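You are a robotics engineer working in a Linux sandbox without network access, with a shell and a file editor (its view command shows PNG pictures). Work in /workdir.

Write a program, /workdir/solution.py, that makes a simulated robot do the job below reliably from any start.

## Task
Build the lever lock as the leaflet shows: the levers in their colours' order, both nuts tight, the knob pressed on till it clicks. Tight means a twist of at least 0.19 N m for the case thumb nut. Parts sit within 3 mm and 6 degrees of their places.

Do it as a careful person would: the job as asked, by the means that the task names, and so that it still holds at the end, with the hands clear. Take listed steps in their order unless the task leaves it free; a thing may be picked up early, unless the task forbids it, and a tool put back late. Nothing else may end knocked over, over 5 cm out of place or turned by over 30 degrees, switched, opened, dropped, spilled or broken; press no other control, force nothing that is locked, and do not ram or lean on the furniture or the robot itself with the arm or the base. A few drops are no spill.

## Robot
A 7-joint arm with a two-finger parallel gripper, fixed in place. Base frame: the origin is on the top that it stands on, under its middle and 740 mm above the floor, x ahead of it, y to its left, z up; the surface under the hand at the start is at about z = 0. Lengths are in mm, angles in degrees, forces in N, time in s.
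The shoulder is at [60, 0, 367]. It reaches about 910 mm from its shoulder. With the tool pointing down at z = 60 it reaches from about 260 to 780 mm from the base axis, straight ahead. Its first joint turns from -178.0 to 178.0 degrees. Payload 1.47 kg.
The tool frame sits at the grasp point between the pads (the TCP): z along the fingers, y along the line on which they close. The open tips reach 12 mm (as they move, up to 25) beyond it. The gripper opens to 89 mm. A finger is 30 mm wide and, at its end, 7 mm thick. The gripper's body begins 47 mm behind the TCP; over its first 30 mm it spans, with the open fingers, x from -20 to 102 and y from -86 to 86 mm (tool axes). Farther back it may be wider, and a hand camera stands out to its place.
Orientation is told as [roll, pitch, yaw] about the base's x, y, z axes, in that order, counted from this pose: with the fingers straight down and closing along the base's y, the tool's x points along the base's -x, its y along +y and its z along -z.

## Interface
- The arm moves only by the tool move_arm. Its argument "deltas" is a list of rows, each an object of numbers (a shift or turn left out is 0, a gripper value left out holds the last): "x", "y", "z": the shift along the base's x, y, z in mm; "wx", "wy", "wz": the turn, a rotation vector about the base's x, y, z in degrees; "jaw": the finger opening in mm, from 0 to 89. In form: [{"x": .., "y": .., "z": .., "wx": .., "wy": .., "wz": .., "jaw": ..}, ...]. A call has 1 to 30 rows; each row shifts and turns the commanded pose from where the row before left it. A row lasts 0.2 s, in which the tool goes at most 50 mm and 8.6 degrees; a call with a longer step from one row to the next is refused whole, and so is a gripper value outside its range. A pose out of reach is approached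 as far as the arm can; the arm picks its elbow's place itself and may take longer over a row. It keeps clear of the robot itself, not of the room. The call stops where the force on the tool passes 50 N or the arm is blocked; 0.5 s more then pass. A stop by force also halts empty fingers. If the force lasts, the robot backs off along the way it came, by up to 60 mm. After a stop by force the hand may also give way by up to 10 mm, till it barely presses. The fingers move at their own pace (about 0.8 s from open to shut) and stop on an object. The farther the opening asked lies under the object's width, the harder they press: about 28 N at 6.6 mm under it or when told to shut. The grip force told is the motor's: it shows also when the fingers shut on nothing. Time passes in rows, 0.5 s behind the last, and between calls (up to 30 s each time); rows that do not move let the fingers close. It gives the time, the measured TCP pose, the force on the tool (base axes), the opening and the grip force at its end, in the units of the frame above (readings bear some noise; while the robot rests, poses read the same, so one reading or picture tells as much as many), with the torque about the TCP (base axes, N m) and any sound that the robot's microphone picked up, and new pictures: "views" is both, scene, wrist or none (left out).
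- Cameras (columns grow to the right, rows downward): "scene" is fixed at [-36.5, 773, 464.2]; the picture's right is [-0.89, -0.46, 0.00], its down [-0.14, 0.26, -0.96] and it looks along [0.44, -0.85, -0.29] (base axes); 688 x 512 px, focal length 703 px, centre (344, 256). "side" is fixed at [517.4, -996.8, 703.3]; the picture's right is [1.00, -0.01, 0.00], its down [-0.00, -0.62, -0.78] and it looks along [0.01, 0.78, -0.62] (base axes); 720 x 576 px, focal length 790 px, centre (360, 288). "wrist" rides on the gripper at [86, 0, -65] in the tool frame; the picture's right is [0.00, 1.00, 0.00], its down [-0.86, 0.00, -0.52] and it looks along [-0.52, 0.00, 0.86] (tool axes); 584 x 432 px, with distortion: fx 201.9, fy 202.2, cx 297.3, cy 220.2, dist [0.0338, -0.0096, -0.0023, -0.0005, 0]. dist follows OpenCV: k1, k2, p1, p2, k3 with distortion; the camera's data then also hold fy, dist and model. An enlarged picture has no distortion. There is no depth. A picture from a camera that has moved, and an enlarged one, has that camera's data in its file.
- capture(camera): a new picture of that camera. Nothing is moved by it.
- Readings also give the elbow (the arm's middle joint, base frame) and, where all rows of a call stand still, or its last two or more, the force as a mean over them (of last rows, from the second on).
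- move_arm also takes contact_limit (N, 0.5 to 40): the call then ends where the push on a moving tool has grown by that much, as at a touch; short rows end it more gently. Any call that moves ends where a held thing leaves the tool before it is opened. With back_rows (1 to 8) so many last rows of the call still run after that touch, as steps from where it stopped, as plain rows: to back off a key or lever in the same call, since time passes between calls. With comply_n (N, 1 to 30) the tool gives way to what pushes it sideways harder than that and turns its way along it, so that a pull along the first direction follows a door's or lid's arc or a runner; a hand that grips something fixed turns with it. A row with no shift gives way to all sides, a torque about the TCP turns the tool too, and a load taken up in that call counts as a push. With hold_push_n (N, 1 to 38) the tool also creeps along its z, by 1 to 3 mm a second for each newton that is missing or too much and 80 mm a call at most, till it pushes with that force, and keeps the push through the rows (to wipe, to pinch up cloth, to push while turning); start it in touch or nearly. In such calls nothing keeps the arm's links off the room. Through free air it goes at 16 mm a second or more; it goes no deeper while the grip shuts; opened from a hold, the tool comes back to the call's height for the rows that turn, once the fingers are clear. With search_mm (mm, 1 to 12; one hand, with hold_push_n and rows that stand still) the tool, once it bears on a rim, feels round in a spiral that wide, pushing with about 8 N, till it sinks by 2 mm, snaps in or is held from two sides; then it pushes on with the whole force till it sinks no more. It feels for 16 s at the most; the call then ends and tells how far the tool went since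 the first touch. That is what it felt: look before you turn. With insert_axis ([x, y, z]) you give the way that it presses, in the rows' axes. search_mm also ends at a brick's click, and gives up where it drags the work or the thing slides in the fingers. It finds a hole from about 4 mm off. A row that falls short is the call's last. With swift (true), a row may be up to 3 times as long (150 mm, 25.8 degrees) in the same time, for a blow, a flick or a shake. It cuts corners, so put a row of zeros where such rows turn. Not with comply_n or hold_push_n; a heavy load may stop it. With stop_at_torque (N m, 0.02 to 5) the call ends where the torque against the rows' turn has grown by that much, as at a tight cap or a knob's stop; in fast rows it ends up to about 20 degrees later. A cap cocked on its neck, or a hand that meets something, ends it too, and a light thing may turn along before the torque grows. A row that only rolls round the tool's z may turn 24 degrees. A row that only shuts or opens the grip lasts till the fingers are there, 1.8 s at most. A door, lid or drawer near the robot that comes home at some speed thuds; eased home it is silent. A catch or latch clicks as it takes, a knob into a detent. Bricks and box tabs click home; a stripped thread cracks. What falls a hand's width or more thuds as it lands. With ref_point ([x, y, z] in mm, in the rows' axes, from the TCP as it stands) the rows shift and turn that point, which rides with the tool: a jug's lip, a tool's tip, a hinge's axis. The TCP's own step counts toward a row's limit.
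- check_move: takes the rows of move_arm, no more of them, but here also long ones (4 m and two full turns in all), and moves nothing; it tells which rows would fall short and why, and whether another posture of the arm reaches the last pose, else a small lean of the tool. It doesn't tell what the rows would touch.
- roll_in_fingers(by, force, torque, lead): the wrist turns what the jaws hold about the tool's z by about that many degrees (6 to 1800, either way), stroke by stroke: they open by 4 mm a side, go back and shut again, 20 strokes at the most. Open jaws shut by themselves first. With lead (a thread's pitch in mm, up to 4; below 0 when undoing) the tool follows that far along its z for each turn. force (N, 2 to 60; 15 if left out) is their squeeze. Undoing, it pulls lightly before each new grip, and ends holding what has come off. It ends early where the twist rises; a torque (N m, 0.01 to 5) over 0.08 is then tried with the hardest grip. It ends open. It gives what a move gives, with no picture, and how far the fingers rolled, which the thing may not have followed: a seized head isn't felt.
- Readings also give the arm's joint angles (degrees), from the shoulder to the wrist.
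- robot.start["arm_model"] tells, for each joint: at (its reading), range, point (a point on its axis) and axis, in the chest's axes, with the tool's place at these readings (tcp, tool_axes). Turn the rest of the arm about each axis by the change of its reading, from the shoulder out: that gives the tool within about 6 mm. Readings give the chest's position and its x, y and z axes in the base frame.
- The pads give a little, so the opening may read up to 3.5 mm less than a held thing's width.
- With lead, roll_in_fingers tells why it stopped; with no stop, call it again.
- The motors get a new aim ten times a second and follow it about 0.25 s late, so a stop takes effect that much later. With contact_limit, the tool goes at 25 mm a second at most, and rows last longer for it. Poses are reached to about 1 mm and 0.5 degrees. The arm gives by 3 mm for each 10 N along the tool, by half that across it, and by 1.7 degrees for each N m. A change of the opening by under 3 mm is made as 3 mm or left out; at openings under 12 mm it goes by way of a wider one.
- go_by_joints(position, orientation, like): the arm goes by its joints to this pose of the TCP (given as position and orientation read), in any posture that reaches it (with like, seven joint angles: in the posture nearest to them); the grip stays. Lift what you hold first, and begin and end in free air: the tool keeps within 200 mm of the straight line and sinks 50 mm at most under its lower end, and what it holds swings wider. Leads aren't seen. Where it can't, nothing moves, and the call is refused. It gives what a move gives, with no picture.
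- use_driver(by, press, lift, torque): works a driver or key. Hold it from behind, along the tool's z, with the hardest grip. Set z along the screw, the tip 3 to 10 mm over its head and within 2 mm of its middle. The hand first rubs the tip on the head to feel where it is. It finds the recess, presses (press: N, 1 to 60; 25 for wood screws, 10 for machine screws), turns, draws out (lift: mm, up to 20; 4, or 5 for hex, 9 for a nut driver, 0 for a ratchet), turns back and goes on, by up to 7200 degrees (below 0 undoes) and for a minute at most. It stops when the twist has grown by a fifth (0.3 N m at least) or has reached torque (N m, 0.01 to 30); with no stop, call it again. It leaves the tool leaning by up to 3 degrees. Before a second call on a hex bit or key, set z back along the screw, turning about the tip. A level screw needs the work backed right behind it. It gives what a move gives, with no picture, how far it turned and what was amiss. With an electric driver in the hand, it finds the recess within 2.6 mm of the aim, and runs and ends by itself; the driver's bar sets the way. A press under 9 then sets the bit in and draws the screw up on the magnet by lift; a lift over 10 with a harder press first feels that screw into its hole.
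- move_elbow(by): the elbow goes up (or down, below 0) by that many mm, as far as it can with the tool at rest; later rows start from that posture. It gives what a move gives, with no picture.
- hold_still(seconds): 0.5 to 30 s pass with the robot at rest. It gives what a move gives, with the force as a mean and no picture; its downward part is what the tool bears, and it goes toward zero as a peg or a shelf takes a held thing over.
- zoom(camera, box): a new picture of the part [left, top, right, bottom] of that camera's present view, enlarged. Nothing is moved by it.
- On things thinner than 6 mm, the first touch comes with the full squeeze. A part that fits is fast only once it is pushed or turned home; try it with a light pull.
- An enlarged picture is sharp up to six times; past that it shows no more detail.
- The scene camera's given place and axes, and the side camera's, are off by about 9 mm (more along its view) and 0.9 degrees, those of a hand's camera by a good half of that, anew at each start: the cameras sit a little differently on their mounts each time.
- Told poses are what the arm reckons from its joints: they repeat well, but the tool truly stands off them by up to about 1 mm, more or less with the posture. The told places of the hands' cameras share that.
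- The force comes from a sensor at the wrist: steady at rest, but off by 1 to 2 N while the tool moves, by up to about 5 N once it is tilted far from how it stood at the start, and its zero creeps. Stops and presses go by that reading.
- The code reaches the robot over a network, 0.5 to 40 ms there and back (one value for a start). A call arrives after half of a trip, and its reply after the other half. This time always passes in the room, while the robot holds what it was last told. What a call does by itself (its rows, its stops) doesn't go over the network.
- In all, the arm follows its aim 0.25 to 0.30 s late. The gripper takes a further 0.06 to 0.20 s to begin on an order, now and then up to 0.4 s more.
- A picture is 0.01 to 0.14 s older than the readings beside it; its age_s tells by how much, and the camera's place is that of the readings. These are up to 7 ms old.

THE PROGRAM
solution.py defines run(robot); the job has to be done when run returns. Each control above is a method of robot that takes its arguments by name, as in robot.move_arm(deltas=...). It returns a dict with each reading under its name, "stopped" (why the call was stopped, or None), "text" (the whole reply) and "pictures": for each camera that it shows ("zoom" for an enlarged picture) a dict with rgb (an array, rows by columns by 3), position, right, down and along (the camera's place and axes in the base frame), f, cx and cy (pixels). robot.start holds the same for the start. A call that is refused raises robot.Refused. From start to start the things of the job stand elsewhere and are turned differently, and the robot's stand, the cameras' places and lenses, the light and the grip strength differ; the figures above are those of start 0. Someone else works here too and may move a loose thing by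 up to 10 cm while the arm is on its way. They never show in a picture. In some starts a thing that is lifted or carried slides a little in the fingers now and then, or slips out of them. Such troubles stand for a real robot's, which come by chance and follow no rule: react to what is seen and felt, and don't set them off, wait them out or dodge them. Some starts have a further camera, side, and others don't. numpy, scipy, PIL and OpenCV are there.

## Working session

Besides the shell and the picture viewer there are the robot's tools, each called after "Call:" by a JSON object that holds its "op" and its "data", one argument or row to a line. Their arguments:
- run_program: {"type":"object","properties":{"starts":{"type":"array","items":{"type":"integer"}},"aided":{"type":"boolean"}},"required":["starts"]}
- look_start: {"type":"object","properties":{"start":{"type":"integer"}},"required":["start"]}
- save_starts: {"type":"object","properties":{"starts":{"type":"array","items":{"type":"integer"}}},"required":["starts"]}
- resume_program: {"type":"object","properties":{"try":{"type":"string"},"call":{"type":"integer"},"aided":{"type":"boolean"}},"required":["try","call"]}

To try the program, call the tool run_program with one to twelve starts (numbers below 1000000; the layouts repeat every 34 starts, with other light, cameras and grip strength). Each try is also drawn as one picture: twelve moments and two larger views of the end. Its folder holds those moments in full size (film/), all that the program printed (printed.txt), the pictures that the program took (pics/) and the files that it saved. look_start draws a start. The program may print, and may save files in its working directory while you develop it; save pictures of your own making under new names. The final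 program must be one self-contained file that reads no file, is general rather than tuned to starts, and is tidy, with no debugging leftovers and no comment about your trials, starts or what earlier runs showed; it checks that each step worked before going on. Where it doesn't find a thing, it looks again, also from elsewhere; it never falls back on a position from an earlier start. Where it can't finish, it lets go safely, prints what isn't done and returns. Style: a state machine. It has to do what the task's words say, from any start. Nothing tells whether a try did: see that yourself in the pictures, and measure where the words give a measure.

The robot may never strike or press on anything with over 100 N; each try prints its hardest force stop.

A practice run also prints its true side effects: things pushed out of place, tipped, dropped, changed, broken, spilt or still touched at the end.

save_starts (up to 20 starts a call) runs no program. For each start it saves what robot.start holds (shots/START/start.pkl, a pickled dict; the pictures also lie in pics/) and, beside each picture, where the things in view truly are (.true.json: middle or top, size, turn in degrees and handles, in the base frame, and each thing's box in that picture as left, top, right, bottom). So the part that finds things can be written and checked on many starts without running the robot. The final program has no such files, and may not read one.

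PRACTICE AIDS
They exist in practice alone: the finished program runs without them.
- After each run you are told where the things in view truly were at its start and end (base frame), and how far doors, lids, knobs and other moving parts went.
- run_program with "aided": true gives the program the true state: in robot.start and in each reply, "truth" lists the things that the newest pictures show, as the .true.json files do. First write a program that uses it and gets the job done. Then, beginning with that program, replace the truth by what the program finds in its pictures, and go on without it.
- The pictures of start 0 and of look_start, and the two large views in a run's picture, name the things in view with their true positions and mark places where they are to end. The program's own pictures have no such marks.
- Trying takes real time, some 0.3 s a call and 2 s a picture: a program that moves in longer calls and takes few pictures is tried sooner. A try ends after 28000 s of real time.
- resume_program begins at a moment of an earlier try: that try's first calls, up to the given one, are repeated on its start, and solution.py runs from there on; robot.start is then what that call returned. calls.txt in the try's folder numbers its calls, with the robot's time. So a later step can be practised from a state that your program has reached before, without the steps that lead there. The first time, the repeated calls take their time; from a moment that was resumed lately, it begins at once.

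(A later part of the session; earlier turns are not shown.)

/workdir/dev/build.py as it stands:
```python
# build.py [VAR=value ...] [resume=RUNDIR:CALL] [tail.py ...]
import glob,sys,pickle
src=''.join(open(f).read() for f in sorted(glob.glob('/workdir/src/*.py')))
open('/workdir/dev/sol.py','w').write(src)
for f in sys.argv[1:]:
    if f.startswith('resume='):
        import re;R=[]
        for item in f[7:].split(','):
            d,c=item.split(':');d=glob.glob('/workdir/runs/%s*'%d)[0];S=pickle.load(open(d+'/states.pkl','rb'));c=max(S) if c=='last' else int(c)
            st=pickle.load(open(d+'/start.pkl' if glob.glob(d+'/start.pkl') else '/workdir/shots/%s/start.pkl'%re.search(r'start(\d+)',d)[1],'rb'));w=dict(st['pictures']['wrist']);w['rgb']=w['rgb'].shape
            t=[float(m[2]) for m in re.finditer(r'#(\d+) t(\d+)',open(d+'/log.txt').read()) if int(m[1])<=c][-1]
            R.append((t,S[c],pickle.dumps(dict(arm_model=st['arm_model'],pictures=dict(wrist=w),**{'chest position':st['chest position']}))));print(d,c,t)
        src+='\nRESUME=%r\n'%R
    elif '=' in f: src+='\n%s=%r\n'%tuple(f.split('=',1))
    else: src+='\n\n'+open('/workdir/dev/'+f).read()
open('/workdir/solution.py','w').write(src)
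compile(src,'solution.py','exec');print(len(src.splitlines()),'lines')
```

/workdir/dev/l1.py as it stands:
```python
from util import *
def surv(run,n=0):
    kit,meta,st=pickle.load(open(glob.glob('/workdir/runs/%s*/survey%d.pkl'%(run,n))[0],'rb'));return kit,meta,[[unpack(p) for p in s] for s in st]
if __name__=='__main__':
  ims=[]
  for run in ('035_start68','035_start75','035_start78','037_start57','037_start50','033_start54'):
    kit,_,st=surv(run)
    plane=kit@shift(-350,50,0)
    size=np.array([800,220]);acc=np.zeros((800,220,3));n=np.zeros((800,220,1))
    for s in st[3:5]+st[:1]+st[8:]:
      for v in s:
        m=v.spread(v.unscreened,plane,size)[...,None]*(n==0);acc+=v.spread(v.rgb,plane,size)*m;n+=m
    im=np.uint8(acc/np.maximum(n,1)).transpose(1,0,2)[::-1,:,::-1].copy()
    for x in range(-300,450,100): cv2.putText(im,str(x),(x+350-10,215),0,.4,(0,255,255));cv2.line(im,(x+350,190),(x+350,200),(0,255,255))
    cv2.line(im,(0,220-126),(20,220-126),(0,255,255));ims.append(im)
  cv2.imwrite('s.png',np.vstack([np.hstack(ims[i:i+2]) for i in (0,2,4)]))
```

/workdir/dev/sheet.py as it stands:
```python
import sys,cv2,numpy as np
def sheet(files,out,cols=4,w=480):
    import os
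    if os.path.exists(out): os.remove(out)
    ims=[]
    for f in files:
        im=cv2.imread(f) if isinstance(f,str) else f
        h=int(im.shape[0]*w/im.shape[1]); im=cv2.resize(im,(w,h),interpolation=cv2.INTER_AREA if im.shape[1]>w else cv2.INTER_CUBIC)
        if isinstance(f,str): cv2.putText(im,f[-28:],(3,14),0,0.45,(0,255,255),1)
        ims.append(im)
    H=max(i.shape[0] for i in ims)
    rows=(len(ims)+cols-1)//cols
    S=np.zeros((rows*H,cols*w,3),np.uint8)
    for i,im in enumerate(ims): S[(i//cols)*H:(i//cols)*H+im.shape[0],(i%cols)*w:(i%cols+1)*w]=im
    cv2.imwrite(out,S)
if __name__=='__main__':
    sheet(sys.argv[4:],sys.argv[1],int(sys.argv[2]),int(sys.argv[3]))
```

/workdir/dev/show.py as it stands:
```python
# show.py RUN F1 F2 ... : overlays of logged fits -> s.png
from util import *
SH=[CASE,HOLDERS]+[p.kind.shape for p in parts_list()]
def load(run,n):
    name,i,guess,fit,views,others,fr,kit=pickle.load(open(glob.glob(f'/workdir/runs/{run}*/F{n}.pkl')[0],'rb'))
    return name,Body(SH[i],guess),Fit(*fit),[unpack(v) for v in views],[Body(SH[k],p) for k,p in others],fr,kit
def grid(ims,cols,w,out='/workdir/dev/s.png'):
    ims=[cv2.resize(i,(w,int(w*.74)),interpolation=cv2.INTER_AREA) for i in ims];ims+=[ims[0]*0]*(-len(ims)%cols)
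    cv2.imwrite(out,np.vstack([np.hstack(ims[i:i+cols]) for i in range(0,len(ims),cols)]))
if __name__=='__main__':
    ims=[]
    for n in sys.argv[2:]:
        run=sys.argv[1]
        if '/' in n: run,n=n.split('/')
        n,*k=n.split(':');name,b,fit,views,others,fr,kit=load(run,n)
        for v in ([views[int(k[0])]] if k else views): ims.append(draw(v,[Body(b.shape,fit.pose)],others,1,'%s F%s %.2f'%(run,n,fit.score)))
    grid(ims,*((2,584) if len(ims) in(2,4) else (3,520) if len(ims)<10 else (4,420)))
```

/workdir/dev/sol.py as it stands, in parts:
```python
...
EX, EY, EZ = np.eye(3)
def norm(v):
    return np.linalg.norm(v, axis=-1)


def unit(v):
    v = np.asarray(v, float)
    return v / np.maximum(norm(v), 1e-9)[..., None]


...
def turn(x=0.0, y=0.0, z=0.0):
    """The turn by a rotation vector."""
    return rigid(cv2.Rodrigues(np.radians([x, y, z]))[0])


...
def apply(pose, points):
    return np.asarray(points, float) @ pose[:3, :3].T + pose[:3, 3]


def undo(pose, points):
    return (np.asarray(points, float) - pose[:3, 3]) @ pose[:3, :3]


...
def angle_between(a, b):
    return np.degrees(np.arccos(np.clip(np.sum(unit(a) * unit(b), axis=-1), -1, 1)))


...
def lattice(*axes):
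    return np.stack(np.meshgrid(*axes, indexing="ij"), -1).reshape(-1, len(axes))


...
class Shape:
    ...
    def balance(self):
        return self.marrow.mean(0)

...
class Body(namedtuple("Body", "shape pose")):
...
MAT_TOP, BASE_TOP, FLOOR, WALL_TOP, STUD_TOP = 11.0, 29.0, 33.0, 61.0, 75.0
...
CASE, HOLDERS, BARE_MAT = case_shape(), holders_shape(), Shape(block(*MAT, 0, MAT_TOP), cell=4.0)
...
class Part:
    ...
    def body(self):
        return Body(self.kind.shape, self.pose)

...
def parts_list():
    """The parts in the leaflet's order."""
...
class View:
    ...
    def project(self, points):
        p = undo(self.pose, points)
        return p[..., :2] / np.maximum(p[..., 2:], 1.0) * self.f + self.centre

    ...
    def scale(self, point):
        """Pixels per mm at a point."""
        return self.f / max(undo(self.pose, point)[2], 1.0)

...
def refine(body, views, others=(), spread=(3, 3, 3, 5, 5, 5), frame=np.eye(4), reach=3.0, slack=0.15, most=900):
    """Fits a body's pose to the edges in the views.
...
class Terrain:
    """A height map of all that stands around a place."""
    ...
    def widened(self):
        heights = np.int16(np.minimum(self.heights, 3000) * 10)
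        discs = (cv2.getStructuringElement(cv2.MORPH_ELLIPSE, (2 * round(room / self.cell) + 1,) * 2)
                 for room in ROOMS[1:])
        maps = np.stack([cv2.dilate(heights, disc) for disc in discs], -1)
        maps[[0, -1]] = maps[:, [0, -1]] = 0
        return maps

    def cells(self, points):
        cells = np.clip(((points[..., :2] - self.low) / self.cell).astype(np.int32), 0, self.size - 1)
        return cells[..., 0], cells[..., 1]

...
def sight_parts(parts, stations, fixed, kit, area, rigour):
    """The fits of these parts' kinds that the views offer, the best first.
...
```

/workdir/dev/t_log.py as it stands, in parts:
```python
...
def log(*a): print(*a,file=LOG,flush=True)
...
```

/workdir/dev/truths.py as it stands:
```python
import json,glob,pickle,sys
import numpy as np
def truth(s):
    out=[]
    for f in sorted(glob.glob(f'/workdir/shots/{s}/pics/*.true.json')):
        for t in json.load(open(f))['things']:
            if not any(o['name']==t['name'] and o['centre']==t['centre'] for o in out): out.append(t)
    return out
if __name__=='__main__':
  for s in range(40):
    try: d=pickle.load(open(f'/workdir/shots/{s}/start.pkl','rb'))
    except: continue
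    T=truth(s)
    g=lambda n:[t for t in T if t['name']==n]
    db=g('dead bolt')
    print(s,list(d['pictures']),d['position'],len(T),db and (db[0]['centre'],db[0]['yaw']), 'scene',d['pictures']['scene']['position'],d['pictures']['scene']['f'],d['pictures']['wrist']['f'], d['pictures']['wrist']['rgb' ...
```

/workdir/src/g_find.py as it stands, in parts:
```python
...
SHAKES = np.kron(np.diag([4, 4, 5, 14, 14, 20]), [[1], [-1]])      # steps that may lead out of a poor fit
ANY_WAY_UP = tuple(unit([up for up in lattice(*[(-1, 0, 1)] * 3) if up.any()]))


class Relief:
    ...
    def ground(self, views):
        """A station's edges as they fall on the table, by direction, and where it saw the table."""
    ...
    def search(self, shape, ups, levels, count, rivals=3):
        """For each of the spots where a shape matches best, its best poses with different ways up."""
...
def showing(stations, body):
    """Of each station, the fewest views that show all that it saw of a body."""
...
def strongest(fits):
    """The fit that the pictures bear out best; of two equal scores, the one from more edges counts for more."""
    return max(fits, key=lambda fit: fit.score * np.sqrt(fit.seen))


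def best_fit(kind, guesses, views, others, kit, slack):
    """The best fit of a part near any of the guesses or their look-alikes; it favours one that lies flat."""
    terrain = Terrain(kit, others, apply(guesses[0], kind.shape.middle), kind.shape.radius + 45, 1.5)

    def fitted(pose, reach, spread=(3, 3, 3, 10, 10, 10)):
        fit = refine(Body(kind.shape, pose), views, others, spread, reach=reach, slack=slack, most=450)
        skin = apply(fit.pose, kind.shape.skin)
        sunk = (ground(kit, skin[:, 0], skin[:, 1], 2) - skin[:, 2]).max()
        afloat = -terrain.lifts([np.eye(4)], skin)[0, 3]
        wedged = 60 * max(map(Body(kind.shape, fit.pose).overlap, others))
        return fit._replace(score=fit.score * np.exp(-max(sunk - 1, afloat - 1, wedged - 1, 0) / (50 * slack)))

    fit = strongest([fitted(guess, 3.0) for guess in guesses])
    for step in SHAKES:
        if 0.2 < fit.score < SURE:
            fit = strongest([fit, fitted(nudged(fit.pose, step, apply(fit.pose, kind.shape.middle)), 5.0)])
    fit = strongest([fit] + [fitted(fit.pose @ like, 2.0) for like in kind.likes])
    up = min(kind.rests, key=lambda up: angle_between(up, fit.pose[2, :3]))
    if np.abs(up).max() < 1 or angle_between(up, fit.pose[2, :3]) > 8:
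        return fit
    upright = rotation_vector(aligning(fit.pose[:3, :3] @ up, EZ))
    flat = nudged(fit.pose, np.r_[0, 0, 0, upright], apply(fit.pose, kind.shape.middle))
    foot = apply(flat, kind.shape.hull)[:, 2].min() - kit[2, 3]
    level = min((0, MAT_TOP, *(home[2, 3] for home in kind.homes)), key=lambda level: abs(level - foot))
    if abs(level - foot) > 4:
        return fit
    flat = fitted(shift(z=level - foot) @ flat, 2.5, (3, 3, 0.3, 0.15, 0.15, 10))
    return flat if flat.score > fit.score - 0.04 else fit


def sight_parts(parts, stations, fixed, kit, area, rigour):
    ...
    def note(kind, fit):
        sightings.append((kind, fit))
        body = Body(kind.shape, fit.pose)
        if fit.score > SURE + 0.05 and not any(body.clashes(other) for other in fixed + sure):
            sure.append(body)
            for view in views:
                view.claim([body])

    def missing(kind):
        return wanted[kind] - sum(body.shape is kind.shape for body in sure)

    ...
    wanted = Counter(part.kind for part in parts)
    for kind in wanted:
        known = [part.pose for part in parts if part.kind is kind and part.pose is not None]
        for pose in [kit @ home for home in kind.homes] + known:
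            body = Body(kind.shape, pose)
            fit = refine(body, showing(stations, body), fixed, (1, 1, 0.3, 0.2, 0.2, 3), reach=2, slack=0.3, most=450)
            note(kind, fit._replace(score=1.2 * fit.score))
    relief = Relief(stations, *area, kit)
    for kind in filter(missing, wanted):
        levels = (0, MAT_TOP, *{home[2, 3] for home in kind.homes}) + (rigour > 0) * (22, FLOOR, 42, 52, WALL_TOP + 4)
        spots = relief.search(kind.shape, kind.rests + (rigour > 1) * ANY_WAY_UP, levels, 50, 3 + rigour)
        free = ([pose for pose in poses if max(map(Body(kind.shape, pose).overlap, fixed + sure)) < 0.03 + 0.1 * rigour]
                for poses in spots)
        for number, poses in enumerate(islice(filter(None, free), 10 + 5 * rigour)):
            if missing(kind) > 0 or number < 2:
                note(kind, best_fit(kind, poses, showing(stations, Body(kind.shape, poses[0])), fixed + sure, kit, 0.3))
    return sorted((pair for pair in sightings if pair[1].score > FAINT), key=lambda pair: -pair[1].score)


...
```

View /workdir/dev/s.png

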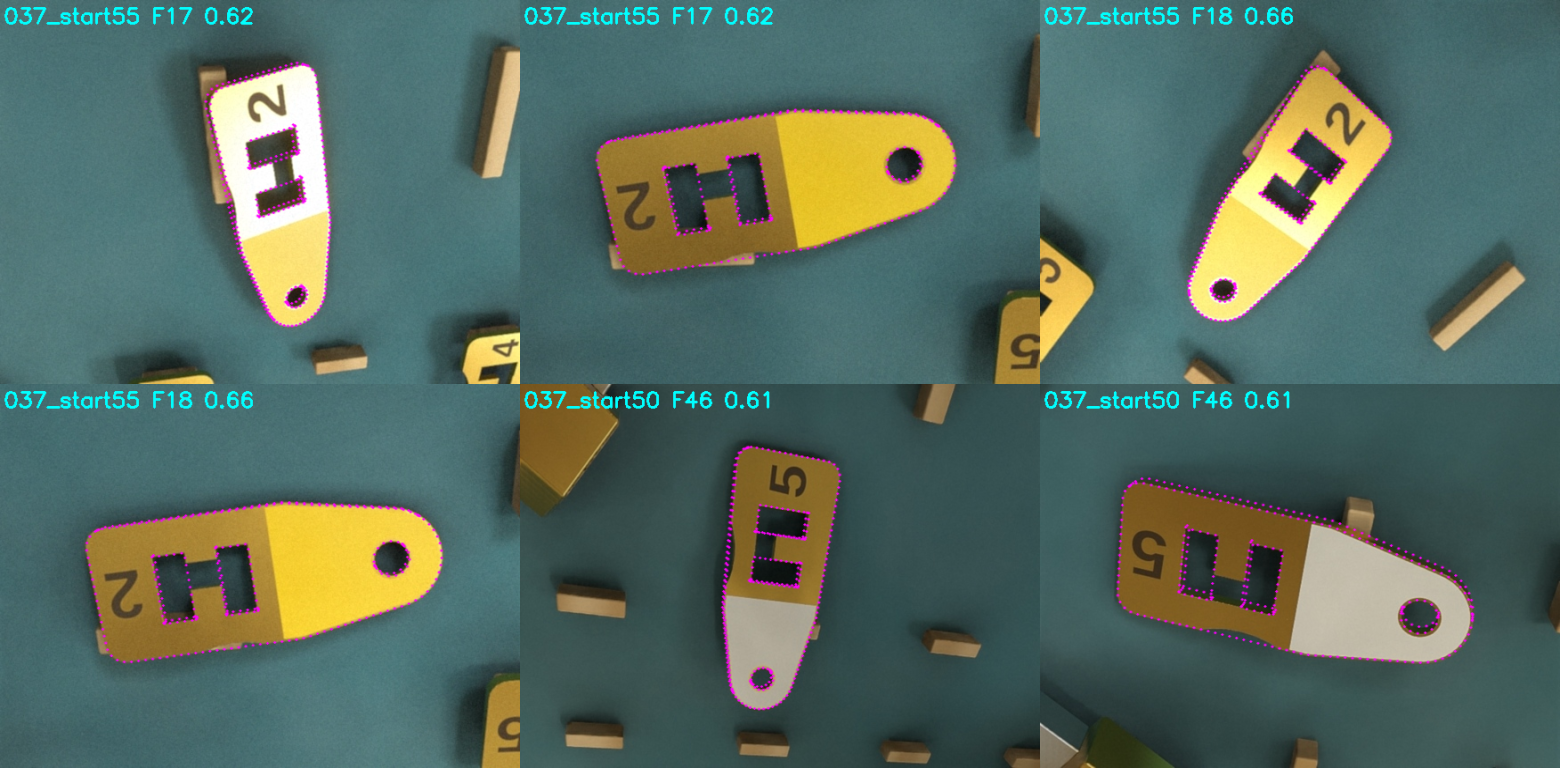

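```bash
cd /workdir; dev/L 037_start55 268 272 190; echo; dev/L 037_start50 512 516 190; dev/D 037_start55 yellow 30;  dev/D 037_start50 white 30
```

```text
#268 t310 n11 d[4.0 5.4 -23.9] c=3 -> [-148.4 -50.4 42.7] F[0.1 -0.4 -0.1] M[0.06 0.03 0.01] w38.4 j[2 23 -9 145 63 23 -30] 
miss [0.4 -0.2 -0.5]
#269 t311 n1 d[0.0 0.0 0.0] -> [-148.3 -50.7 43.2] F[-0.3 -0.2 1.6] M[-0.05 0.0 -0.01] w0.0 stopped in row 1: the held thing left the tool; the commanded pose is now the measured one stopped
!! FAILURE the fingers did not close on the yellow lever
== recover yellow lever call 269 real 317 mem 360
#270 t313 n1 d[0.0 0.0 0.0] -> [-148.4 -50.9 43.4] F[-1.1 -1.4 1.4] M[-0.01 -0.01 -0.03] w11.5 
#271 t315 n10 d[0.0 0.0 42.3] c=25 -> [-148.6 -51.1 85.2] F[0.0 0.2 0.0] M[-0.04 0.01 -0.01] w12.2 j[5 14 -14 149 51 26 -19] 
miss [0.0 -0.9 -0.1]
== survey yellow lever call 271 real 321 mem 360

#512 t638 n12 d[-0.4 -0.2 -25.2] c=3 -> [-187.4 3.5 39.3] F[0.4 0.1 -0.5] M[0.0 0.08 0.04] w38.4 j[-2 19 6 155 23 15 26] 
miss [0.5 0.9 0.2]
#513 t639 n1 d[0.0 0.0 0.0] -> [-187.4 3.5 39.3] F[0.3 0.1 -0.5] M[0.0 0.06 0.04] w0.0 
!! FAILURE the fingers did not close on the white lever
== recover white lever call 513 real 644 mem 367
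#514 t640 n1 d[0.0 0.0 0.0] -> [-187.4 3.5 39.3] F[0.2 0.1 -0.7] M[0.01 0.06 0.04] w12.0 
#515 t642 n8 d[0.0 0.0 34.5] c=25 -> [-187.4 3.2 74.0] F[0.6 0.3 -1.2] M[-0.01 0.13 0.04] w12.0 j[-0 10 4 157 20 22 30] 
miss [0.1 -0.1 0.3]
== survey white lever call 515 real 646 mem 367
  DROP yellow lever row 5
!! FAILURE the yellow lever slipped
  true yellow lock lever [-170.0 -45.0 16.0] tilt 15
  sight yellow lever 0.67@-170,-45 0.29@-251,-5 0.29@-252,-121 0.27@-251,110
  F17 yellow lever 0.62 seen 535 [0.7 -0.1 -0.0 0.7 -0.2 0.2] at [-169.8 -45.5 16.9] tilt 165.0
  plan seat cost 4.3 w28/39 tip [42.0 0.0 3.3] pick r351 roll 30 lean 16,0  end r511 roll 29 lean 4,8 tilt 0
!! FAILURE the fingers did not close on the yellow lever
  true yellow lock lever [-170.0 -43.0 16.0] tilt 16
  F18 yellow lever 0.66 seen 533 [-0.6 2.0 -0.1 1.1 0.4 -1.4] at [-170.5 -43.9 16.8] tilt 16.1
  plan TABLE cost 12.1 w67/74 tip [24.2 4.7 -1.8] pick r342 roll -81 lean -14,2  end r534 roll -74 lean -8,0 tilt 22
!! FAILURE the fingers did not close on the yellow lever
  true yellow lock lever [-162.0 -61.0 13.0] tilt 0
  F19 yellow lever 0.59 seen 467 [9.0 -18.1 -3.6 143.5 -82.5 -11.4] at [-162.0 -61.6 13.2] tilt 180.0
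  plan seat cost 4.3 w28/39 tip [36.0 0.0 4.7] pick r329 roll 101 lean 19,-3  end r510 roll 29 lean 9,17 tilt 0
  F20 hand yellow lever 0.65 seen 191 [0.0 -0.2 0.0 -0.0 -0.1 0.2] at [-163.0 -62.1 31.3] tilt 0.2
  F21 hand yellow lever 0.66 seen 189 [0.2 -0.1 -0.0 -0.0 0.0 -0.1] at [5.2 -23.6 74.0] tilt 0.2
  F22 hand yellow lever 0.66 seen 188 [-0.0 0.1 -0.1 0.0 0.1 -0.1] at [4.9 -23.8 71.4] tilt 0.2
  true yellow lock lever [6.0 -23.0 42.0] tilt 0
  F23 seat yellow lever 0.60 seen 195 [0.4 -0.1 0.1 0.0 0.1 0.1] at [5.4 -24.1 41.6] tilt 0.0
  F24 green lever 0.61 seen 542 [-0.3 -0.1 0.5 180.0 -0.0 -0.0] at [-250.9 -5.4 21.1] tilt 180.0
  F25 green lever 0.62 seen 546 [-0.6 -0.5 0.3 180.0 0.5 -0.1] at [-251.0 110.6 20.8] tilt 179.9
  plan seat cost 2.4 w28/39 tip [48.0 0.0 -3.0] pick r429 roll 63 lean 0,0  end r513 roll 28 lean 0,0 tilt 0
  F26 hand green lever 0.63 seen 203 [0.0 -0.3 0.1 0.1 0.3 -0.4] at [-251.3 109.7 35.1] tilt 0.2
  DROP green lever row 8
!! FAILURE the green lever slipped
  true green lock lever [-121.0 71.0 21.0] tilt 15
  F27 green lever 0.57 seen 482 [0.1 0.3 -0.5 -0.2 -0.0 -0.0] at [-121.3 70.9 21.5] tilt 165.1
  plan seat cost 3.1 w28/36 tip [39.0 0.0 -0.3] pick r464 roll 47 lean -3,-3  end r509 roll 29 lean 4,8 tilt 0
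  F28 hand green lever 0.62 seen 197 [-0.4 -0.7 -0.3 0.1 0.1 -0.2] at [-121.5 71.3 34.8] tilt 15.2
  F29 hand green lever 0.65 seen 192 [0.1 -0.0 0.0 0.2 0.0 -0.0] at [5.0 -23.8 75.7] tilt 0.1
  DROP white lever row 4
!! FAILURE the white lever slipped
  true white lock lever [-213.0 1.0 19.0] tilt 11
  sight white lever 0.65@-213,2
  F46 white lever 0.61 seen 535 [0.6 -0.7 -0.9 -0.4 0.4 0.0] at [-212.5 2.1 19.0] tilt 10.8
  plan seat cost 3.1 w28/39 tip [45.0 0.0 0.5] pick r291 roll 50 lean 7,7  end r444 roll 26 lean 0,0 tilt 0
!! FAILURE the fingers did not close on the white lever
  true white lock lever [-194.0 -83.0 13.0] tilt 0
  F47 white lever 0.62 seen 154 [1.0 -1.0 0.1 -0.1 -0.2 -1.5] at [46.7 -120.0 40.9] tilt 0.2
  F48 white lever 0.56 seen 298 [0.4 -0.7 -0.3 -0.3 -0.1 -1.3] at [111.5 -119.5 53.0] tilt 0.3
  F49 white lever 0.02 seen 537 [-1.2 -20.7 -6.4 8.7 -8.3 85.1] at [-213.2 -18.6 12.8] tilt 0.0
  sight white lever 0.53@-194,-81 0.38@-305,-16 0.33@-305,76 0.32@-305,57 0.32@-305,21 0.32@-305,98 0.31@-305,34 0.30@-304,-37 0.26@-17
  F50 white lever 0.62 seen 502 [1.0 -0.6 0.0 -0.0 0.0 0.2] at [-193.3 -81.7 12.1] tilt 0.0
  plan seat cost 4.5 w28/39 tip [36.0 0.0 3.2] pick r229 roll 84 lean 9,1  end r440 roll 27 lean 4,8 tilt 0
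  F51 hand white lever 0.67 seen 196 [0.9 -0.8 0.7 -0.1 3.7 -0.8] at [-192.5 -81.7 31.5] tilt 3.4
  F52 hand white lever 0.67 seen 196 [0.2 -0.1 0.1 0.0 -0.0 0.0] at [5.6 -24.0 72.9] tilt 0.2
  F53 hand white lever 0.66 seen 195 [0.0 -0.1 -0.0 0.1 -0.0 -0.0] at [5.1 -24.0 71.2] tilt 0.2
  true white lock lever [4.0 -24.0 50.0] tilt 0
  F54 seat white lever 0.62 seen 215 [-0.3 0.4 0.2 -0.0 -0.1 0.0] at [4.7 -23.6 50.7] tilt 0.1
  F55 follower 0.56 seen 289 [0.4 -0.4 0.2 -0.0 0.0 -0.3] at [221.5 -74.0 24.9] tilt 0.0
  plan seat cost 1.1 w20/31 tip [-0.0 0.0 6.7] pick r613 roll -75 lean 0,0  end r418 roll -51 lean 0,0 tilt 0
  F56 hand follower 0.71 seen 102 [-0.2 0.1 0.1 0.1 -0.1 -0.1] at [221.2 -74.0 37.6] tilt 0.0
  DROP follower row 6
!! FAILURE the follower slipped
  true latch follower [137.0 -8.0 22.0] tilt 90
  F57 follower 0.57 seen 271 [0.0 0.0 -0.5 0.5 0.6 0.0] at [137.4 -7.1 21.6] tilt 89.9
  plan TABLE cost 11.5 w20/26 tip [6.0 0.0 12.6] pick r566 roll -79 lean -38,12  end r559 roll -112 lean 46,18 tilt 0
  F58 hand follower 0.64 seen 121 [-0.2 0.4 -0.2 1.1 0.0 -0.4] at [137.3 -7.9 43.4] tilt 90.1
  F59 hand follower 0.67 seen 120 [0.4 -0.0 0.3 0.5 0.2 -0.4] at [169.9 -269.6 71.6] tilt 0.2
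  true latch follower [170.0 -270.0 14.0] tilt 0
```

```bash
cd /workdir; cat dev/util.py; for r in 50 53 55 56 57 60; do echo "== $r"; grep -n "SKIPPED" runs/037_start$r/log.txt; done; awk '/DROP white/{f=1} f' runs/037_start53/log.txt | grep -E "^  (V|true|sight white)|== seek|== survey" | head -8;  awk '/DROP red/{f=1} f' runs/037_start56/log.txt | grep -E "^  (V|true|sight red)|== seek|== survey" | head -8
```

```text
import pickle,glob,cv2,time,sys
from sol import *
from sheet import sheet
from truths import truth
def unpack(p): return View(dict(rgb=cv2.imdecode(p[0],1),f=p[1],cx=p[2][0]+.5,cy=p[2][1]+.5),p[3],Boxes(p[4]))
def last(s,f='survey.pkl'): return sorted(glob.glob(f'/workdir/runs/*_start{s}/{f}'))[-1]
def survey(s):
    d=pickle.load(open(last(s),'rb'))
    return d[0],[[unpack(p) for p in st] for st in d[2] if st],{k:[unpack(p) for p in v] for k,v in (d[3] if len(d)>3 else {}).items()}
def draw(view,bodies=(),others=(),z=1,text=''):
    im=cv2.resize(view.rgb[...,::-1],None,fx=z,fy=z,interpolation=cv2.INTER_CUBIC)
    for b in bodies:
        _,w,px,n=view.contour(b,others)
        for q in px: cv2.circle(im,tuple(int(v) for v in (q+.5)*z*16-8),int(14*z),(255,0,255),-1,cv2.LINE_AA,4)
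    cv2.putText(im,text,(4,26),0,.8,(255,255,0),2)
    return im
== 50
2468:!! SKIPPED key
== 53
1250:!! SKIPPED white lever
1847:!! SKIPPED curtain
== 55
== 56
766:!! SKIPPED red lever
== 57
904:!! SKIPPED green lever
2378:!! SKIPPED latch bolt
2951:!! SKIPPED keep
3579:!! SKIPPED cover
4521:!! SKIPPED first nut
5367:!! SKIPPED second nut
5846:!! SKIPPED spindle
6319:!! SKIPPED knob
6807:!! SKIPPED key
== 60
3538:!! SKIPPED second nut
4178:!! SKIPPED spindle
4906:!! SKIPPED knob
5408:!! SKIPPED key
== seek white lever call 628 real 698 mem 445
  true white lock lever [-88.0 -4.0 41.0] tilt 58
  V11
  sight white lever 0.41@-23,-68 0.37@19,-68 0.34@65,-66 0.34@68,-66 0.29@-53,-68
== survey white lever call 671 real 758 mem 445
  V12
  sight white lever 
== seek white lever call 725 real 800 mem 445
== seek red lever call 173 real 228 mem 363
  true red lock lever [-157.0 46.0 21.0] tilt 15
  V2
  sight red lever 0.57@-157,46 0.30@-251,-4 0.30@-251,-63 0.26@-251,111
== seek red lever call 208 real 268 mem 365
  true red lock lever [-89.0 25.0 40.0] tilt 57
  V3
  sight red lever 0.36@-54,68 0.34@-34,68 0.31@-34,71 0.31@45,71 0.28@28,71 0.27@-5,69 0.25@20,69
```

```bash
cd /workdir; for r in 50 53 55 56 57 60; do echo "== $r"; awk '/DROP /{p=$2" "$3; n=0; s=""} /^  true/{if(s=="")s=$0} /^  V/{v=$1} /^== seek/{sk=1} /^  sight/{ if(sk){n++; if(n==1) print v, s, "|", substr($0,1,70)}; sk=0}' runs/037_start$r/log.txt | sed 's/  true //; s/\.0//g' | cut -c1-140; done
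```

```text
== 50
V1 dead bolt [-148 -81 31] tilt 0 |   sight dead bolt 0.66@-148,-79 0.38@-148,-83
V2 red lock lever [-127 50 19] tilt 11 |   sight red lever 0.56@-127,50 0.27@-253,-63 0.27@-252,110 0.26@-252,-
V3 yellow lock lever [-116 -26 25] tilt 10 |   sight yellow lever 0.62@-117,-24 0.29@-252,-121
V4 green lock lever [-144 85 13] tilt 0 |   sight green lever 0.59@-145,86 0.28@-252,-4
V5 blue lock lever [-180 -88 15] tilt 13 |   sight blue lever 0.54@-180,-86 0.29@-74,-24 0.28@-259,-154 0.27@-155
V6 white lock lever [-213 1 19] tilt 11 |   sight white lever 0.65@-213,2
V9 latch follower [137 -8 22] tilt 90 |   sight follower 0.55@137,-7
V10 key curtain [151 -80 20] tilt 90 |   sight curtain 0.47@151,-79 0.45@187,-161 0.30@167,-161 0.28@178,-161
V11 latch bolt [-140 41 20] tilt 0 |   sight latch bolt 0.57@-140,41 0.31@-45,138
V12 bolt keep [237 -136 27] tilt 0 |   sight keep 0.57@237,-136
V15 clear lock cover [226 66 27] tilt 0 |   sight cover 0.56@226,67
V16 case thumb nut [85 -184 7] tilt 180 |   sight first nut 0.55@85,-183
V18 knob spindle [47 -120 41] tilt 0 |   sight spindle 0.68@46,-119
V19 door knob [241 -20 33] tilt 0 |   sight knob 0.55@241,-20
V20 bit key [25 -13 78] tilt 79 |   sight key 0.46@-62,62 0.44@-40,61 0.40@-21,61 0.40@24,-11 0.38@-16,6
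== 53
V1 dead bolt [-141 -79 31] tilt 0 |   sight dead bolt 0.70@-141,-79
V2 red lock lever [-108 28 23] tilt 19 |   sight red lever 0.32@-251,110 0.27@8,120
V8 yellow lock lever [-242 -63 20] tilt 0 |   sight yellow lever 0.66@-243,-63 0.35@-251,111 0.30@-250,-4 0.28@-25
V9 green lock lever [-235 108 20] tilt 0 |   sight green lever 0.60@-235,107 0.30@-251,-5
V10 blue lock lever [-243 -119 20] tilt 0 |   sight blue lever 0.62@-243,-119 0.31@-250,-119 0.29@-251,-4
V11 white lock lever [-88 -4 41] tilt 58 |   sight white lever 0.41@-23,-68 0.37@19,-68 0.34@65,-66 0.34@68,-66 0
V32 latch follower [259 -91 19] tilt 90 |   sight follower 0.65@259,-91
V33 key curtain [41 -4 44] tilt 101 |   sight curtain 0.49@40,-4 0.48@40,-4 0.33@-81,-10 0.26@-95,-7
V44 latch bolt [-117 56 20] tilt 0 |   sight latch bolt 0.60@-118,55
V45 bolt keep [256 -232 16] tilt 180 |   sight keep 0.61@254,-231
V46 clear lock cover [241 70 27] tilt 0 |   sight cover 0.75@240,70
V47 case thumb nut [-27 -114 18] tilt 0 |   sight first nut 0.52@-7,-162 0.26@-8,-168
V48 case thumb nut [-28 -105 18] tilt 0 |   sight second nut 0.76@-28,-105
V49 knob spindle [2 -13 79] tilt 71 |   sight spindle 
V56 door knob [304 -128 32] tilt 173 |   sight knob 0.53@303,-128
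V57 bit key [111 -122 53] tilt 3 |   sight key 0.55@110,-122 0.29@110,-118
== 55
V1 dead bolt [-148 -83 31] tilt 0 |   sight dead bolt 0.81@-148,-83
V2 red lock lever [-194 50 17] tilt 8 |   sight red lever 0.68@-192,49 0.28@-95,142 0.28@-250,110 0.27@-251,-6
V3 yellow lock lever [-170 -45 16] tilt 15 |   sight yellow lever 0.67@-170,-45 0.29@-251,-5 0.29@-252,-121 0.27@-2
V6 green lock lever [-121 71 21] tilt 15 |   sight green lever 0.64@-121,70 0.35@-162,140 0.34@-252,-121
V7 blue lock lever [-194 -93 16] tilt 7 |   sight blue lever 0.62@-194,-94 0.27@-251,-5
V8 white lock lever [-245 -4 20] tilt 0 |   sight white lever 0.63@-245,-3 0.30@-251,-4
V9 latch follower [376 -131 8] tilt 90 |   sight follower 0.56@376,-133 0.33@347,-126
V10 key curtain [206 -77 20] tilt 90 |   sight curtain 0.62@205,-78
V11 latch bolt [17 36 56] tilt 15 |   sight latch bolt 0.59@17,35
V12 bolt keep [165 -147 27] tilt 0 |   sight keep 0.54@164,-147 0.27@171,-177 0.27@106,-159
V13 clear lock cover [234 69 27] tilt 0 |   sight cover 0.63@233,66 0.34@130,144
V14 case thumb nut [62 -171 7] tilt 0 |   sight first nut 0.71@61,-172
V15 case thumb nut [-56 -119 18] tilt 0 |   sight second nut 0.71@-56,-118
V16 knob spindle [38 -78 36] tilt 38 |   sight spindle 0.56@37,-79 0.29@35,-59
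V17 door knob [234 -124 32] tilt 173 |   sight knob 0.59@233,-125
V18 bit key [111 -119 53] tilt 0 |   sight key 0.65@110,-119
== 56
V1 dead bolt [-144 -79 31] tilt 0 |   sight dead bolt 0.72@-144,-78
V2 red lock lever [-157 46 21] tilt 15 |   sight red lever 0.57@-157,46 0.30@-251,-4 0.30@-251,-63 0.26@-251,11
V22 yellow lock lever [-123 -26 18] tilt 9 |   sight yellow lever 0.65@-124,-25 0.29@-251,-121
V23 green lock lever [-246 113 20] tilt 0 |   sight green lever 0.66@-246,112 0.34@-173,182 0.32@-252,112 0.30@-25
V24 blue lock lever [-164 -73 13] tilt 0 |   sight blue lever 0.65@-164,-72 0.27@-250,-4
V25 white lock lever [-205 7 18] tilt 9 |   sight white lever 0.71@-204,6
V26 latch follower [143 -16 19] tilt 90 |   sight follower 0.62@142,-16
V27 key curtain [161 -49 20] tilt 90 |   sight curtain 0.54@161,-48 0.50@161,-48
V28 latch bolt [-149 69 20] tilt 0 |   sight latch bolt 0.61@-149,68
V29 bolt keep [301 -337 15] tilt 90 |   sight keep 0.70@300,-337
V30 clear lock cover [231 66 27] tilt 0 |   sight cover 0.64@230,66 0.27@170,143
V31 case thumb nut [-39 -242 7] tilt 0 |   sight first nut 0.76@-39,-241
V32 case thumb nut [-102 -115 18] tilt 0 |   sight second nut 0.63@-102,-115
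V33 knob spindle [46 -120 41] tilt 0 |   sight spindle 0.68@45,-119
V34 door knob [288 -55 33] tilt 0 |   sight knob 0.53@287,-54 0.53@287,-54 0.53@287,-54
V35 bit key [36 -10 77] tilt 80 |   sight key 0.45@35,-9 0.39@15,-15 0.35@45,18 0.32@27,38 0.28@-84,1 0.
== 57
V1 dead bolt [-125 -57 24] tilt 90 |   sight dead bolt 0.64@-125,-57
V2 red lock lever [-237 53 20] tilt 0 |   sight red lever 0.59@-237,53 0.31@-251,111 0.29@-251,-63 0.29@-251,-
V3 yellow lock lever [-118 -47 22] tilt 16 |   sight yellow lever 
V5 green lock lever [-178 127 12] tilt 1 |   sight green lever 0.65@-177,128 0.29@-251,-4
V17 blue lock lever [-200 -99 13] tilt 0 |   sight blue lever 0.62@-199,-98 0.50@-251,-4 0.26@-251,110
V18 white lock lever [-152 5 18] tilt 24 |   sight white lever 0.68@-152,5
V20 latch follower [276 -82 19] tilt 90 |   sight follower 0.62@277,-80 0.35@141,-76
V21 key curtain [287 -191 9] tilt 90 |   sight curtain 0.46@289,-189 0.28@278,-197 0.27@343,-142 0.26@344,-11
V24 latch bolt [102 -150 36] tilt 173 |   sight latch bolt 0.63@103,-149
V33 bolt keep [131 -322 27] tilt 0 |   sight keep 0.44@131,-321 0.35@79,-350 0.33@79,-351 0.30@41,-142 0.29
V61 clear lock cover [219 -110 28] tilt 7 |   sight cover 0.61@219,-108
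V77 case thumb nut [-106 -292 7] tilt 0 |   sight first nut 0.48@1,-325 0.38@168,-187 0.32@139,-184 0.32@127,-18
V78 case thumb nut [-85 -229 13] tilt 137 |   sight second nut 0.25@-23,-139 0.25@-12,-135
V111 door knob [212 -154 38] tilt 130 |   sight knob 
== 60
V1 dead bolt [-126 -51 24] tilt 90 |   sight dead bolt 0.65@-125,-51
V2 red lock lever [-133 36 20] tilt 12 |   sight red lever 0.64@-131,36 0.27@-250,-5
V3 yellow lock lever [-198 -59 17] tilt 8 |   sight yellow lever 0.70@-197,-58 0.30@-251,-4 0.25@-251,112
V4 green lock lever [-195 99 17] tilt 8 |   sight green lever 0.60@-195,99 0.38@-75,169 0.29@-251,-4
V5 blue lock lever [-246 -120 21] tilt 0 |   sight blue lever 0.59@-245,-119 0.31@-251,-119 0.28@-251,-4
V6 white lock lever [-232 -3 20] tilt 0 |   sight white lever 0.55@-231,-2
V7 latch follower [192 -84 25] tilt 0 |   sight follower 0.63@193,-83
V8 key curtain [166 -70 23] tilt 0 |   sight curtain 0.66@166,-69
V9 latch bolt [-144 69 20] tilt 0 |   sight latch bolt 0.64@-143,69
V10 clear lock cover [225 65 27] tilt 0 |   sight cover 0.62@224,66
V11 case thumb nut [74 -182 7] tilt 0 |   sight first nut 0.74@-4,-202
V14 case thumb nut [-31 -103 18] tilt 180 |   sight second nut 0.56@-29,-102
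V36 door knob [206 -8 32] tilt 173 |   sight knob 
```

```bash
cd /workdir/dev; cat > q1.py <<'E'
from l1 import *
from show import grid
C=[('037_start53',2,(-108,28,23)),('037_start53',11,(-88,-4,41)),('037_start56',3,(-89,25,40)),('037_start53',49,(2,-13,79)),('037_start50',20,(25,-13,78)),('037_start57',3,(-118,-47,22))]
if __name__=='__main__':
  ims=[]
  for run,n,p in C:
    kit,meta,st=surv(run,n);P=apply(kit,p)
    for s in st[:2]:
        v=min(s,key=lambda v:norm(v.project(P)-v.size/2));im=v.rgb[...,::-1].copy();cv2.circle(im,tuple(np.int32(v.project(P))),5,(255,0,255),1);cv2.putText(im,'%s V%d %.1fpx/mm'%(run[-2:],n,v.scale(P)),(4,26),0,.8,(255,255,0),2);ims.append(im)
  grid(ims,4,420)
E
python3 q1.py
```

```text
(no output)
```

View /workdir/dev/s.png

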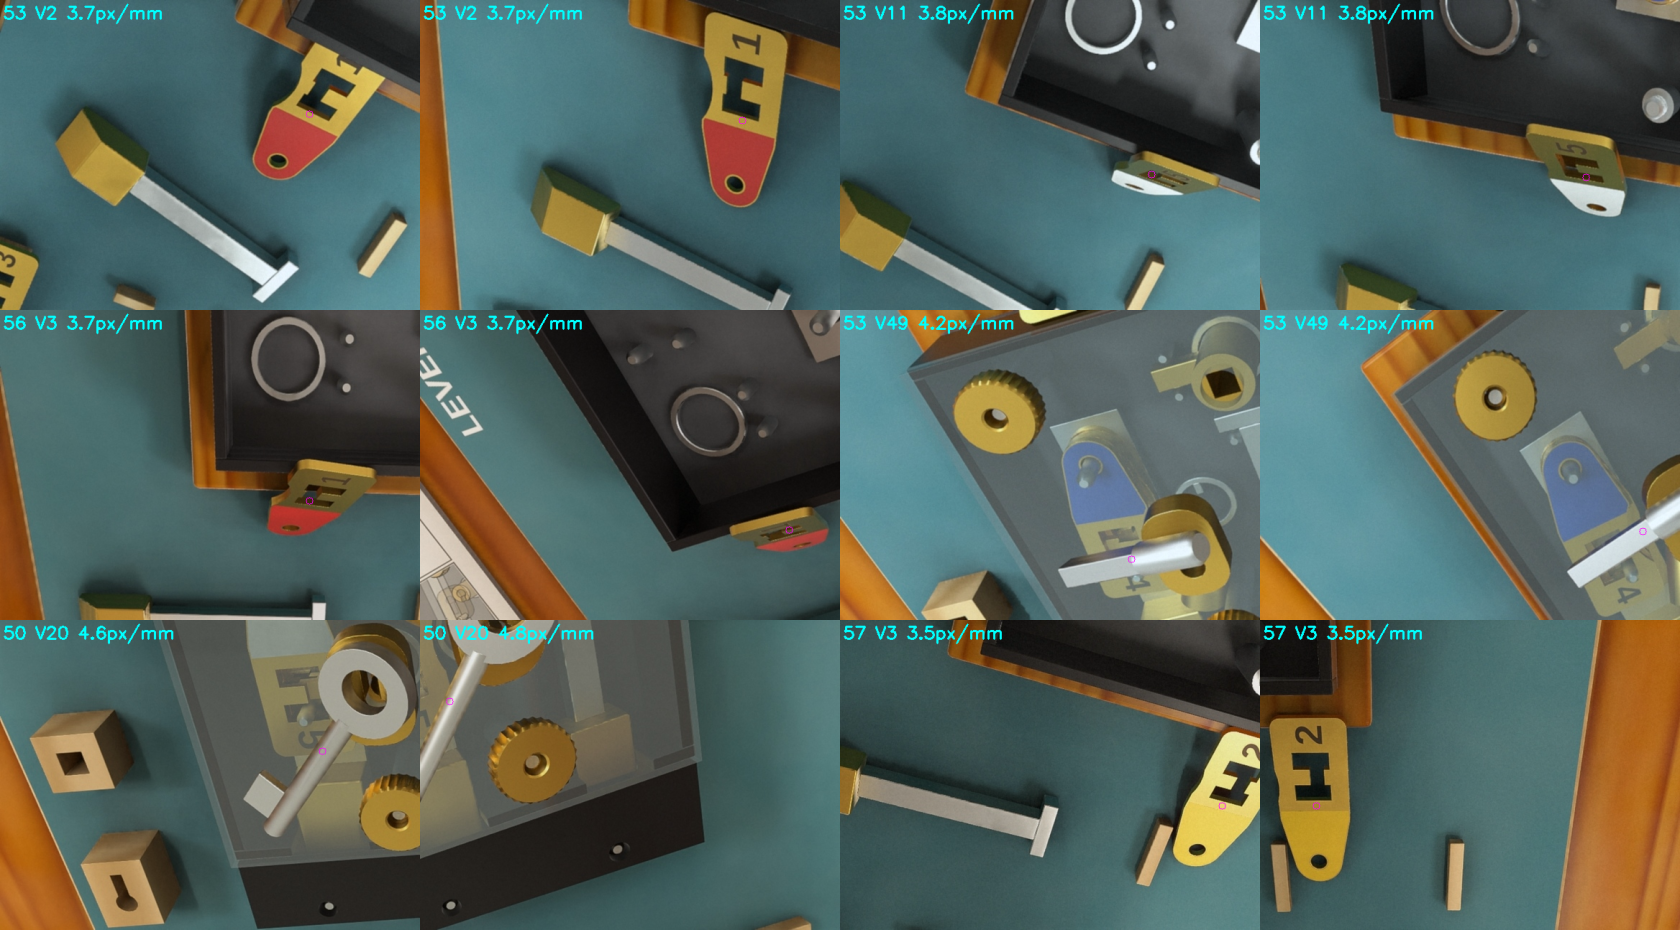

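```bash
cd /workdir/dev; python3 build.py >/dev/null; cat > q2.py <<'E'
from q1 import *
import sol
SH=[CASE,HOLDERS]+[p.kind.shape for p in parts_list()]
def fib(n):
    z=1-2*(np.arange(n)+.5)/n;a=2.39996*np.arange(n);r=np.sqrt(1-z*z);return tuple(np.c_[r*np.cos(a),r*np.sin(a),z])
if __name__=='__main__':
  sol.ANY_WAY_UP=fib(int(sys.argv[1]))
  for run,n,p in C:
    kit,(names,fixed,area,th),st=surv(run,n);P=[q for q in parts_list() if q.name in names];fixed=[Body(SH[i],q) for i,q in fixed]
    t=time.time();o=sight_parts(P,st,fixed,kit,area,th)
    print(run,n,names,p,'%.0fs'%(time.time()-t),' '.join('%.2f@%d,%d,%d/%d'%(f.score,*undo(kit,Body(k.shape,f.pose).middle),angle_between(f.pose[:3,2],EZ)) for k,f in o[:5]),flush=True)
E
python3 q2.py 120
```

```text
037_start53 2 ['red lever'] (-108, 28, 23) 24s 0.63@-108,28,24/161 0.31@-251,110,20/0
037_start53 11 ['white lever'] (-88, -4, 41) 32s 0.50@-88,-4,42/121 0.40@61,-68,25/95 0.39@-52,-68,26/93 0.39@-35,-68,26/93 0.37@11,-68,26/85
037_start56 3 ['red lever'] (-89, 25, 40) 34s 0.45@-89,25,41/56 0.45@-89,25,41/56 0.30@10,71,27/99 0.30@-28,71,27/99 0.30@-41,71,27/98
037_start53 49 ['spindle'] (2, -13, 79) 25s 0.45@1,-13,79/71
037_start50 20 ['key'] (25, -13, 78) 36s 0.51@-59,61,112/34 0.39@-32,62,94/140 0.38@20,67,39/91 0.38@25,-11,77/78 0.37@74,67,37/78
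037_start57 3 ['yellow lever'] (-118, -47, 22) 23s 0.62@-117,-46,22/16
```

```bash
cd /workdir; cp -r src /tmp/src_before_ctx; dev/E <<'E'
sub('src/g_find.py',"""ANY_WAY_UP = tuple(unit([up for up in lattice(*[(-1, 0, 1)] * 3) if up.any()]))
""","""ANY_WAY_UP = tuple((turn(z=137.5 * n) @ turn(y=np.degrees(np.arccos(z))))[:3, 2]
                   for n, z in enumerate(np.linspace(0.99, -0.99, 120)))
""")
cut('src/g_find.py','def best_fit(','    fit = strongest([fitted(guess, 3.0)','''def flaw(body, others, terrain, kit):
    """By how many mm a body fails to lie as a thing can: it is sunk, afloat, wedged into another or off balance."""
    skin = apply(body.pose, body.shape.skin)
    sunk = (ground(kit, skin[:, 0], skin[:, 1], 2) - skin[:, 2]).max()
    gaps = skin[:, 2] - terrain.widened[terrain.cells(skin)][:, 3] / 10
    feet = cv2.convexHull(np.float32(skin[gaps < max(gaps.min(), 0) + 3, :2]))
    overhang = -cv2.pointPolygonTest(feet, apply(body.pose, body.shape.balance)[:2].tolist(), True)
    return max(sunk - 1, gaps.min() - 1, 60 * max(map(body.overlap, others)) - 1, 0.5 * overhang - 2, 0)


def best_fit(kind, guesses, views, others, kit, slack):
    """The best fit of a part near any of the guesses or their look-alikes; it favours one that lies flat."""
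    terrain = Terrain(kit, others, apply(guesses[0], kind.shape.middle), kind.shape.radius + 45, 1.5)

    def fitted(pose, reach, spread=(3, 3, 3, 10, 10, 10)):
        fit = refine(Body(kind.shape, pose), views, others, spread, reach=reach, slack=slack, most=450)
        doubt = flaw(Body(kind.shape, fit.pose), others, terrain, kit) / (50 * slack)
        return fit._replace(score=fit.score * np.exp(-doubt))

''')
cut('src/g_find.py','    for kind in filter(missing, wanted):','    return sorted((pair for pair in sightings','''    for kind, ups in [(kind, kind.rests) for kind in wanted] + [(kind, ANY_WAY_UP) for kind in wanted if rigour > 1]:
        if missing(kind) <= 0:
            continue
        levels = (0, MAT_TOP, *{home[2, 3] for home in kind.homes}) + (rigour > 0) * (22, FLOOR, 42, 52, WALL_TOP + 4)
        free = ([pose for pose in poses if max(map(Body(kind.shape, pose).overlap, fixed + sure)) < 0.03 + 0.1 * rigour]
                for poses in relief.search(kind.shape, ups, levels, 50, 3 + rigour))
        for number, poses in enumerate(islice(filter(None, free), 10 + 5 * rigour)):
            if missing(kind) > 0 or number < 2:
                note(kind, best_fit(kind, poses, showing(stations, Body(kind.shape, poses[0])), fixed + sure, kit, 0.3))
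''')
E
cd dev; python3 build.py; cat > q3.py <<'E'
# all first seeks of the drop runs, with truth
from l1 import *
import re
SH=[CASE,HOLDERS]+[p.kind.shape for p in parts_list()]
for d in sorted(glob.glob('/workdir/runs/%s*'%sys.argv[1])):
    run=d.split('/')[-1];tr=None;sk=0;n=0
    for l in open(d+'/log.txt'):
        if l.startswith('  DROP'): tr=None;n=0
        if l.startswith('  true') and tr is None: tr=[float(x) for x in re.search(r'\[(.*)\]',l)[1].split()];tilt=l.split()[-1]
        if l.startswith('== seek'): sk=1
        if l.startswith('  V'):
            if sk and tr and not n:
                n=1;v=int(l[3:]);kit,(names,fixed,area,th),st=surv(run,v);P=[q for q in parts_list() if q.name in names];fixed=[Body(SH[i],q) for i,q in fixed]
                t=time.time();o=sight_parts(P,st,fixed,kit,area,th);at=[undo(kit,Body(k.shape,f.pose).middle) for k,f in o]
                ok=len(o) and norm(at[0]-tr)<7
                print('  ' if ok else 'XX',run[-2:],v,names[0],np.int32(tr).tolist(),tilt,'%.0fs'%(time.time()-t),' '.join('%.2f@%d,%d,%d/%d'%(f.score,*a,angle_between(f.pose[:3,2],EZ)) for (k,f),a in zip(o[:2 if ok else 4],at)),flush=True)
            sk=0
E
(python3 q3.py 037_start5[035] > o1.txt 2>&1 & python3 q3.py 037_start[56][670] > o2.txt 2>&1; wait); cat o1.txt; grep -v "^.. 50" o2.txt
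```

```text
2318 lines
Still running in the background as job /tmp/bash_jobs.1000/bbe57e9dea88 (pid 4129).
```

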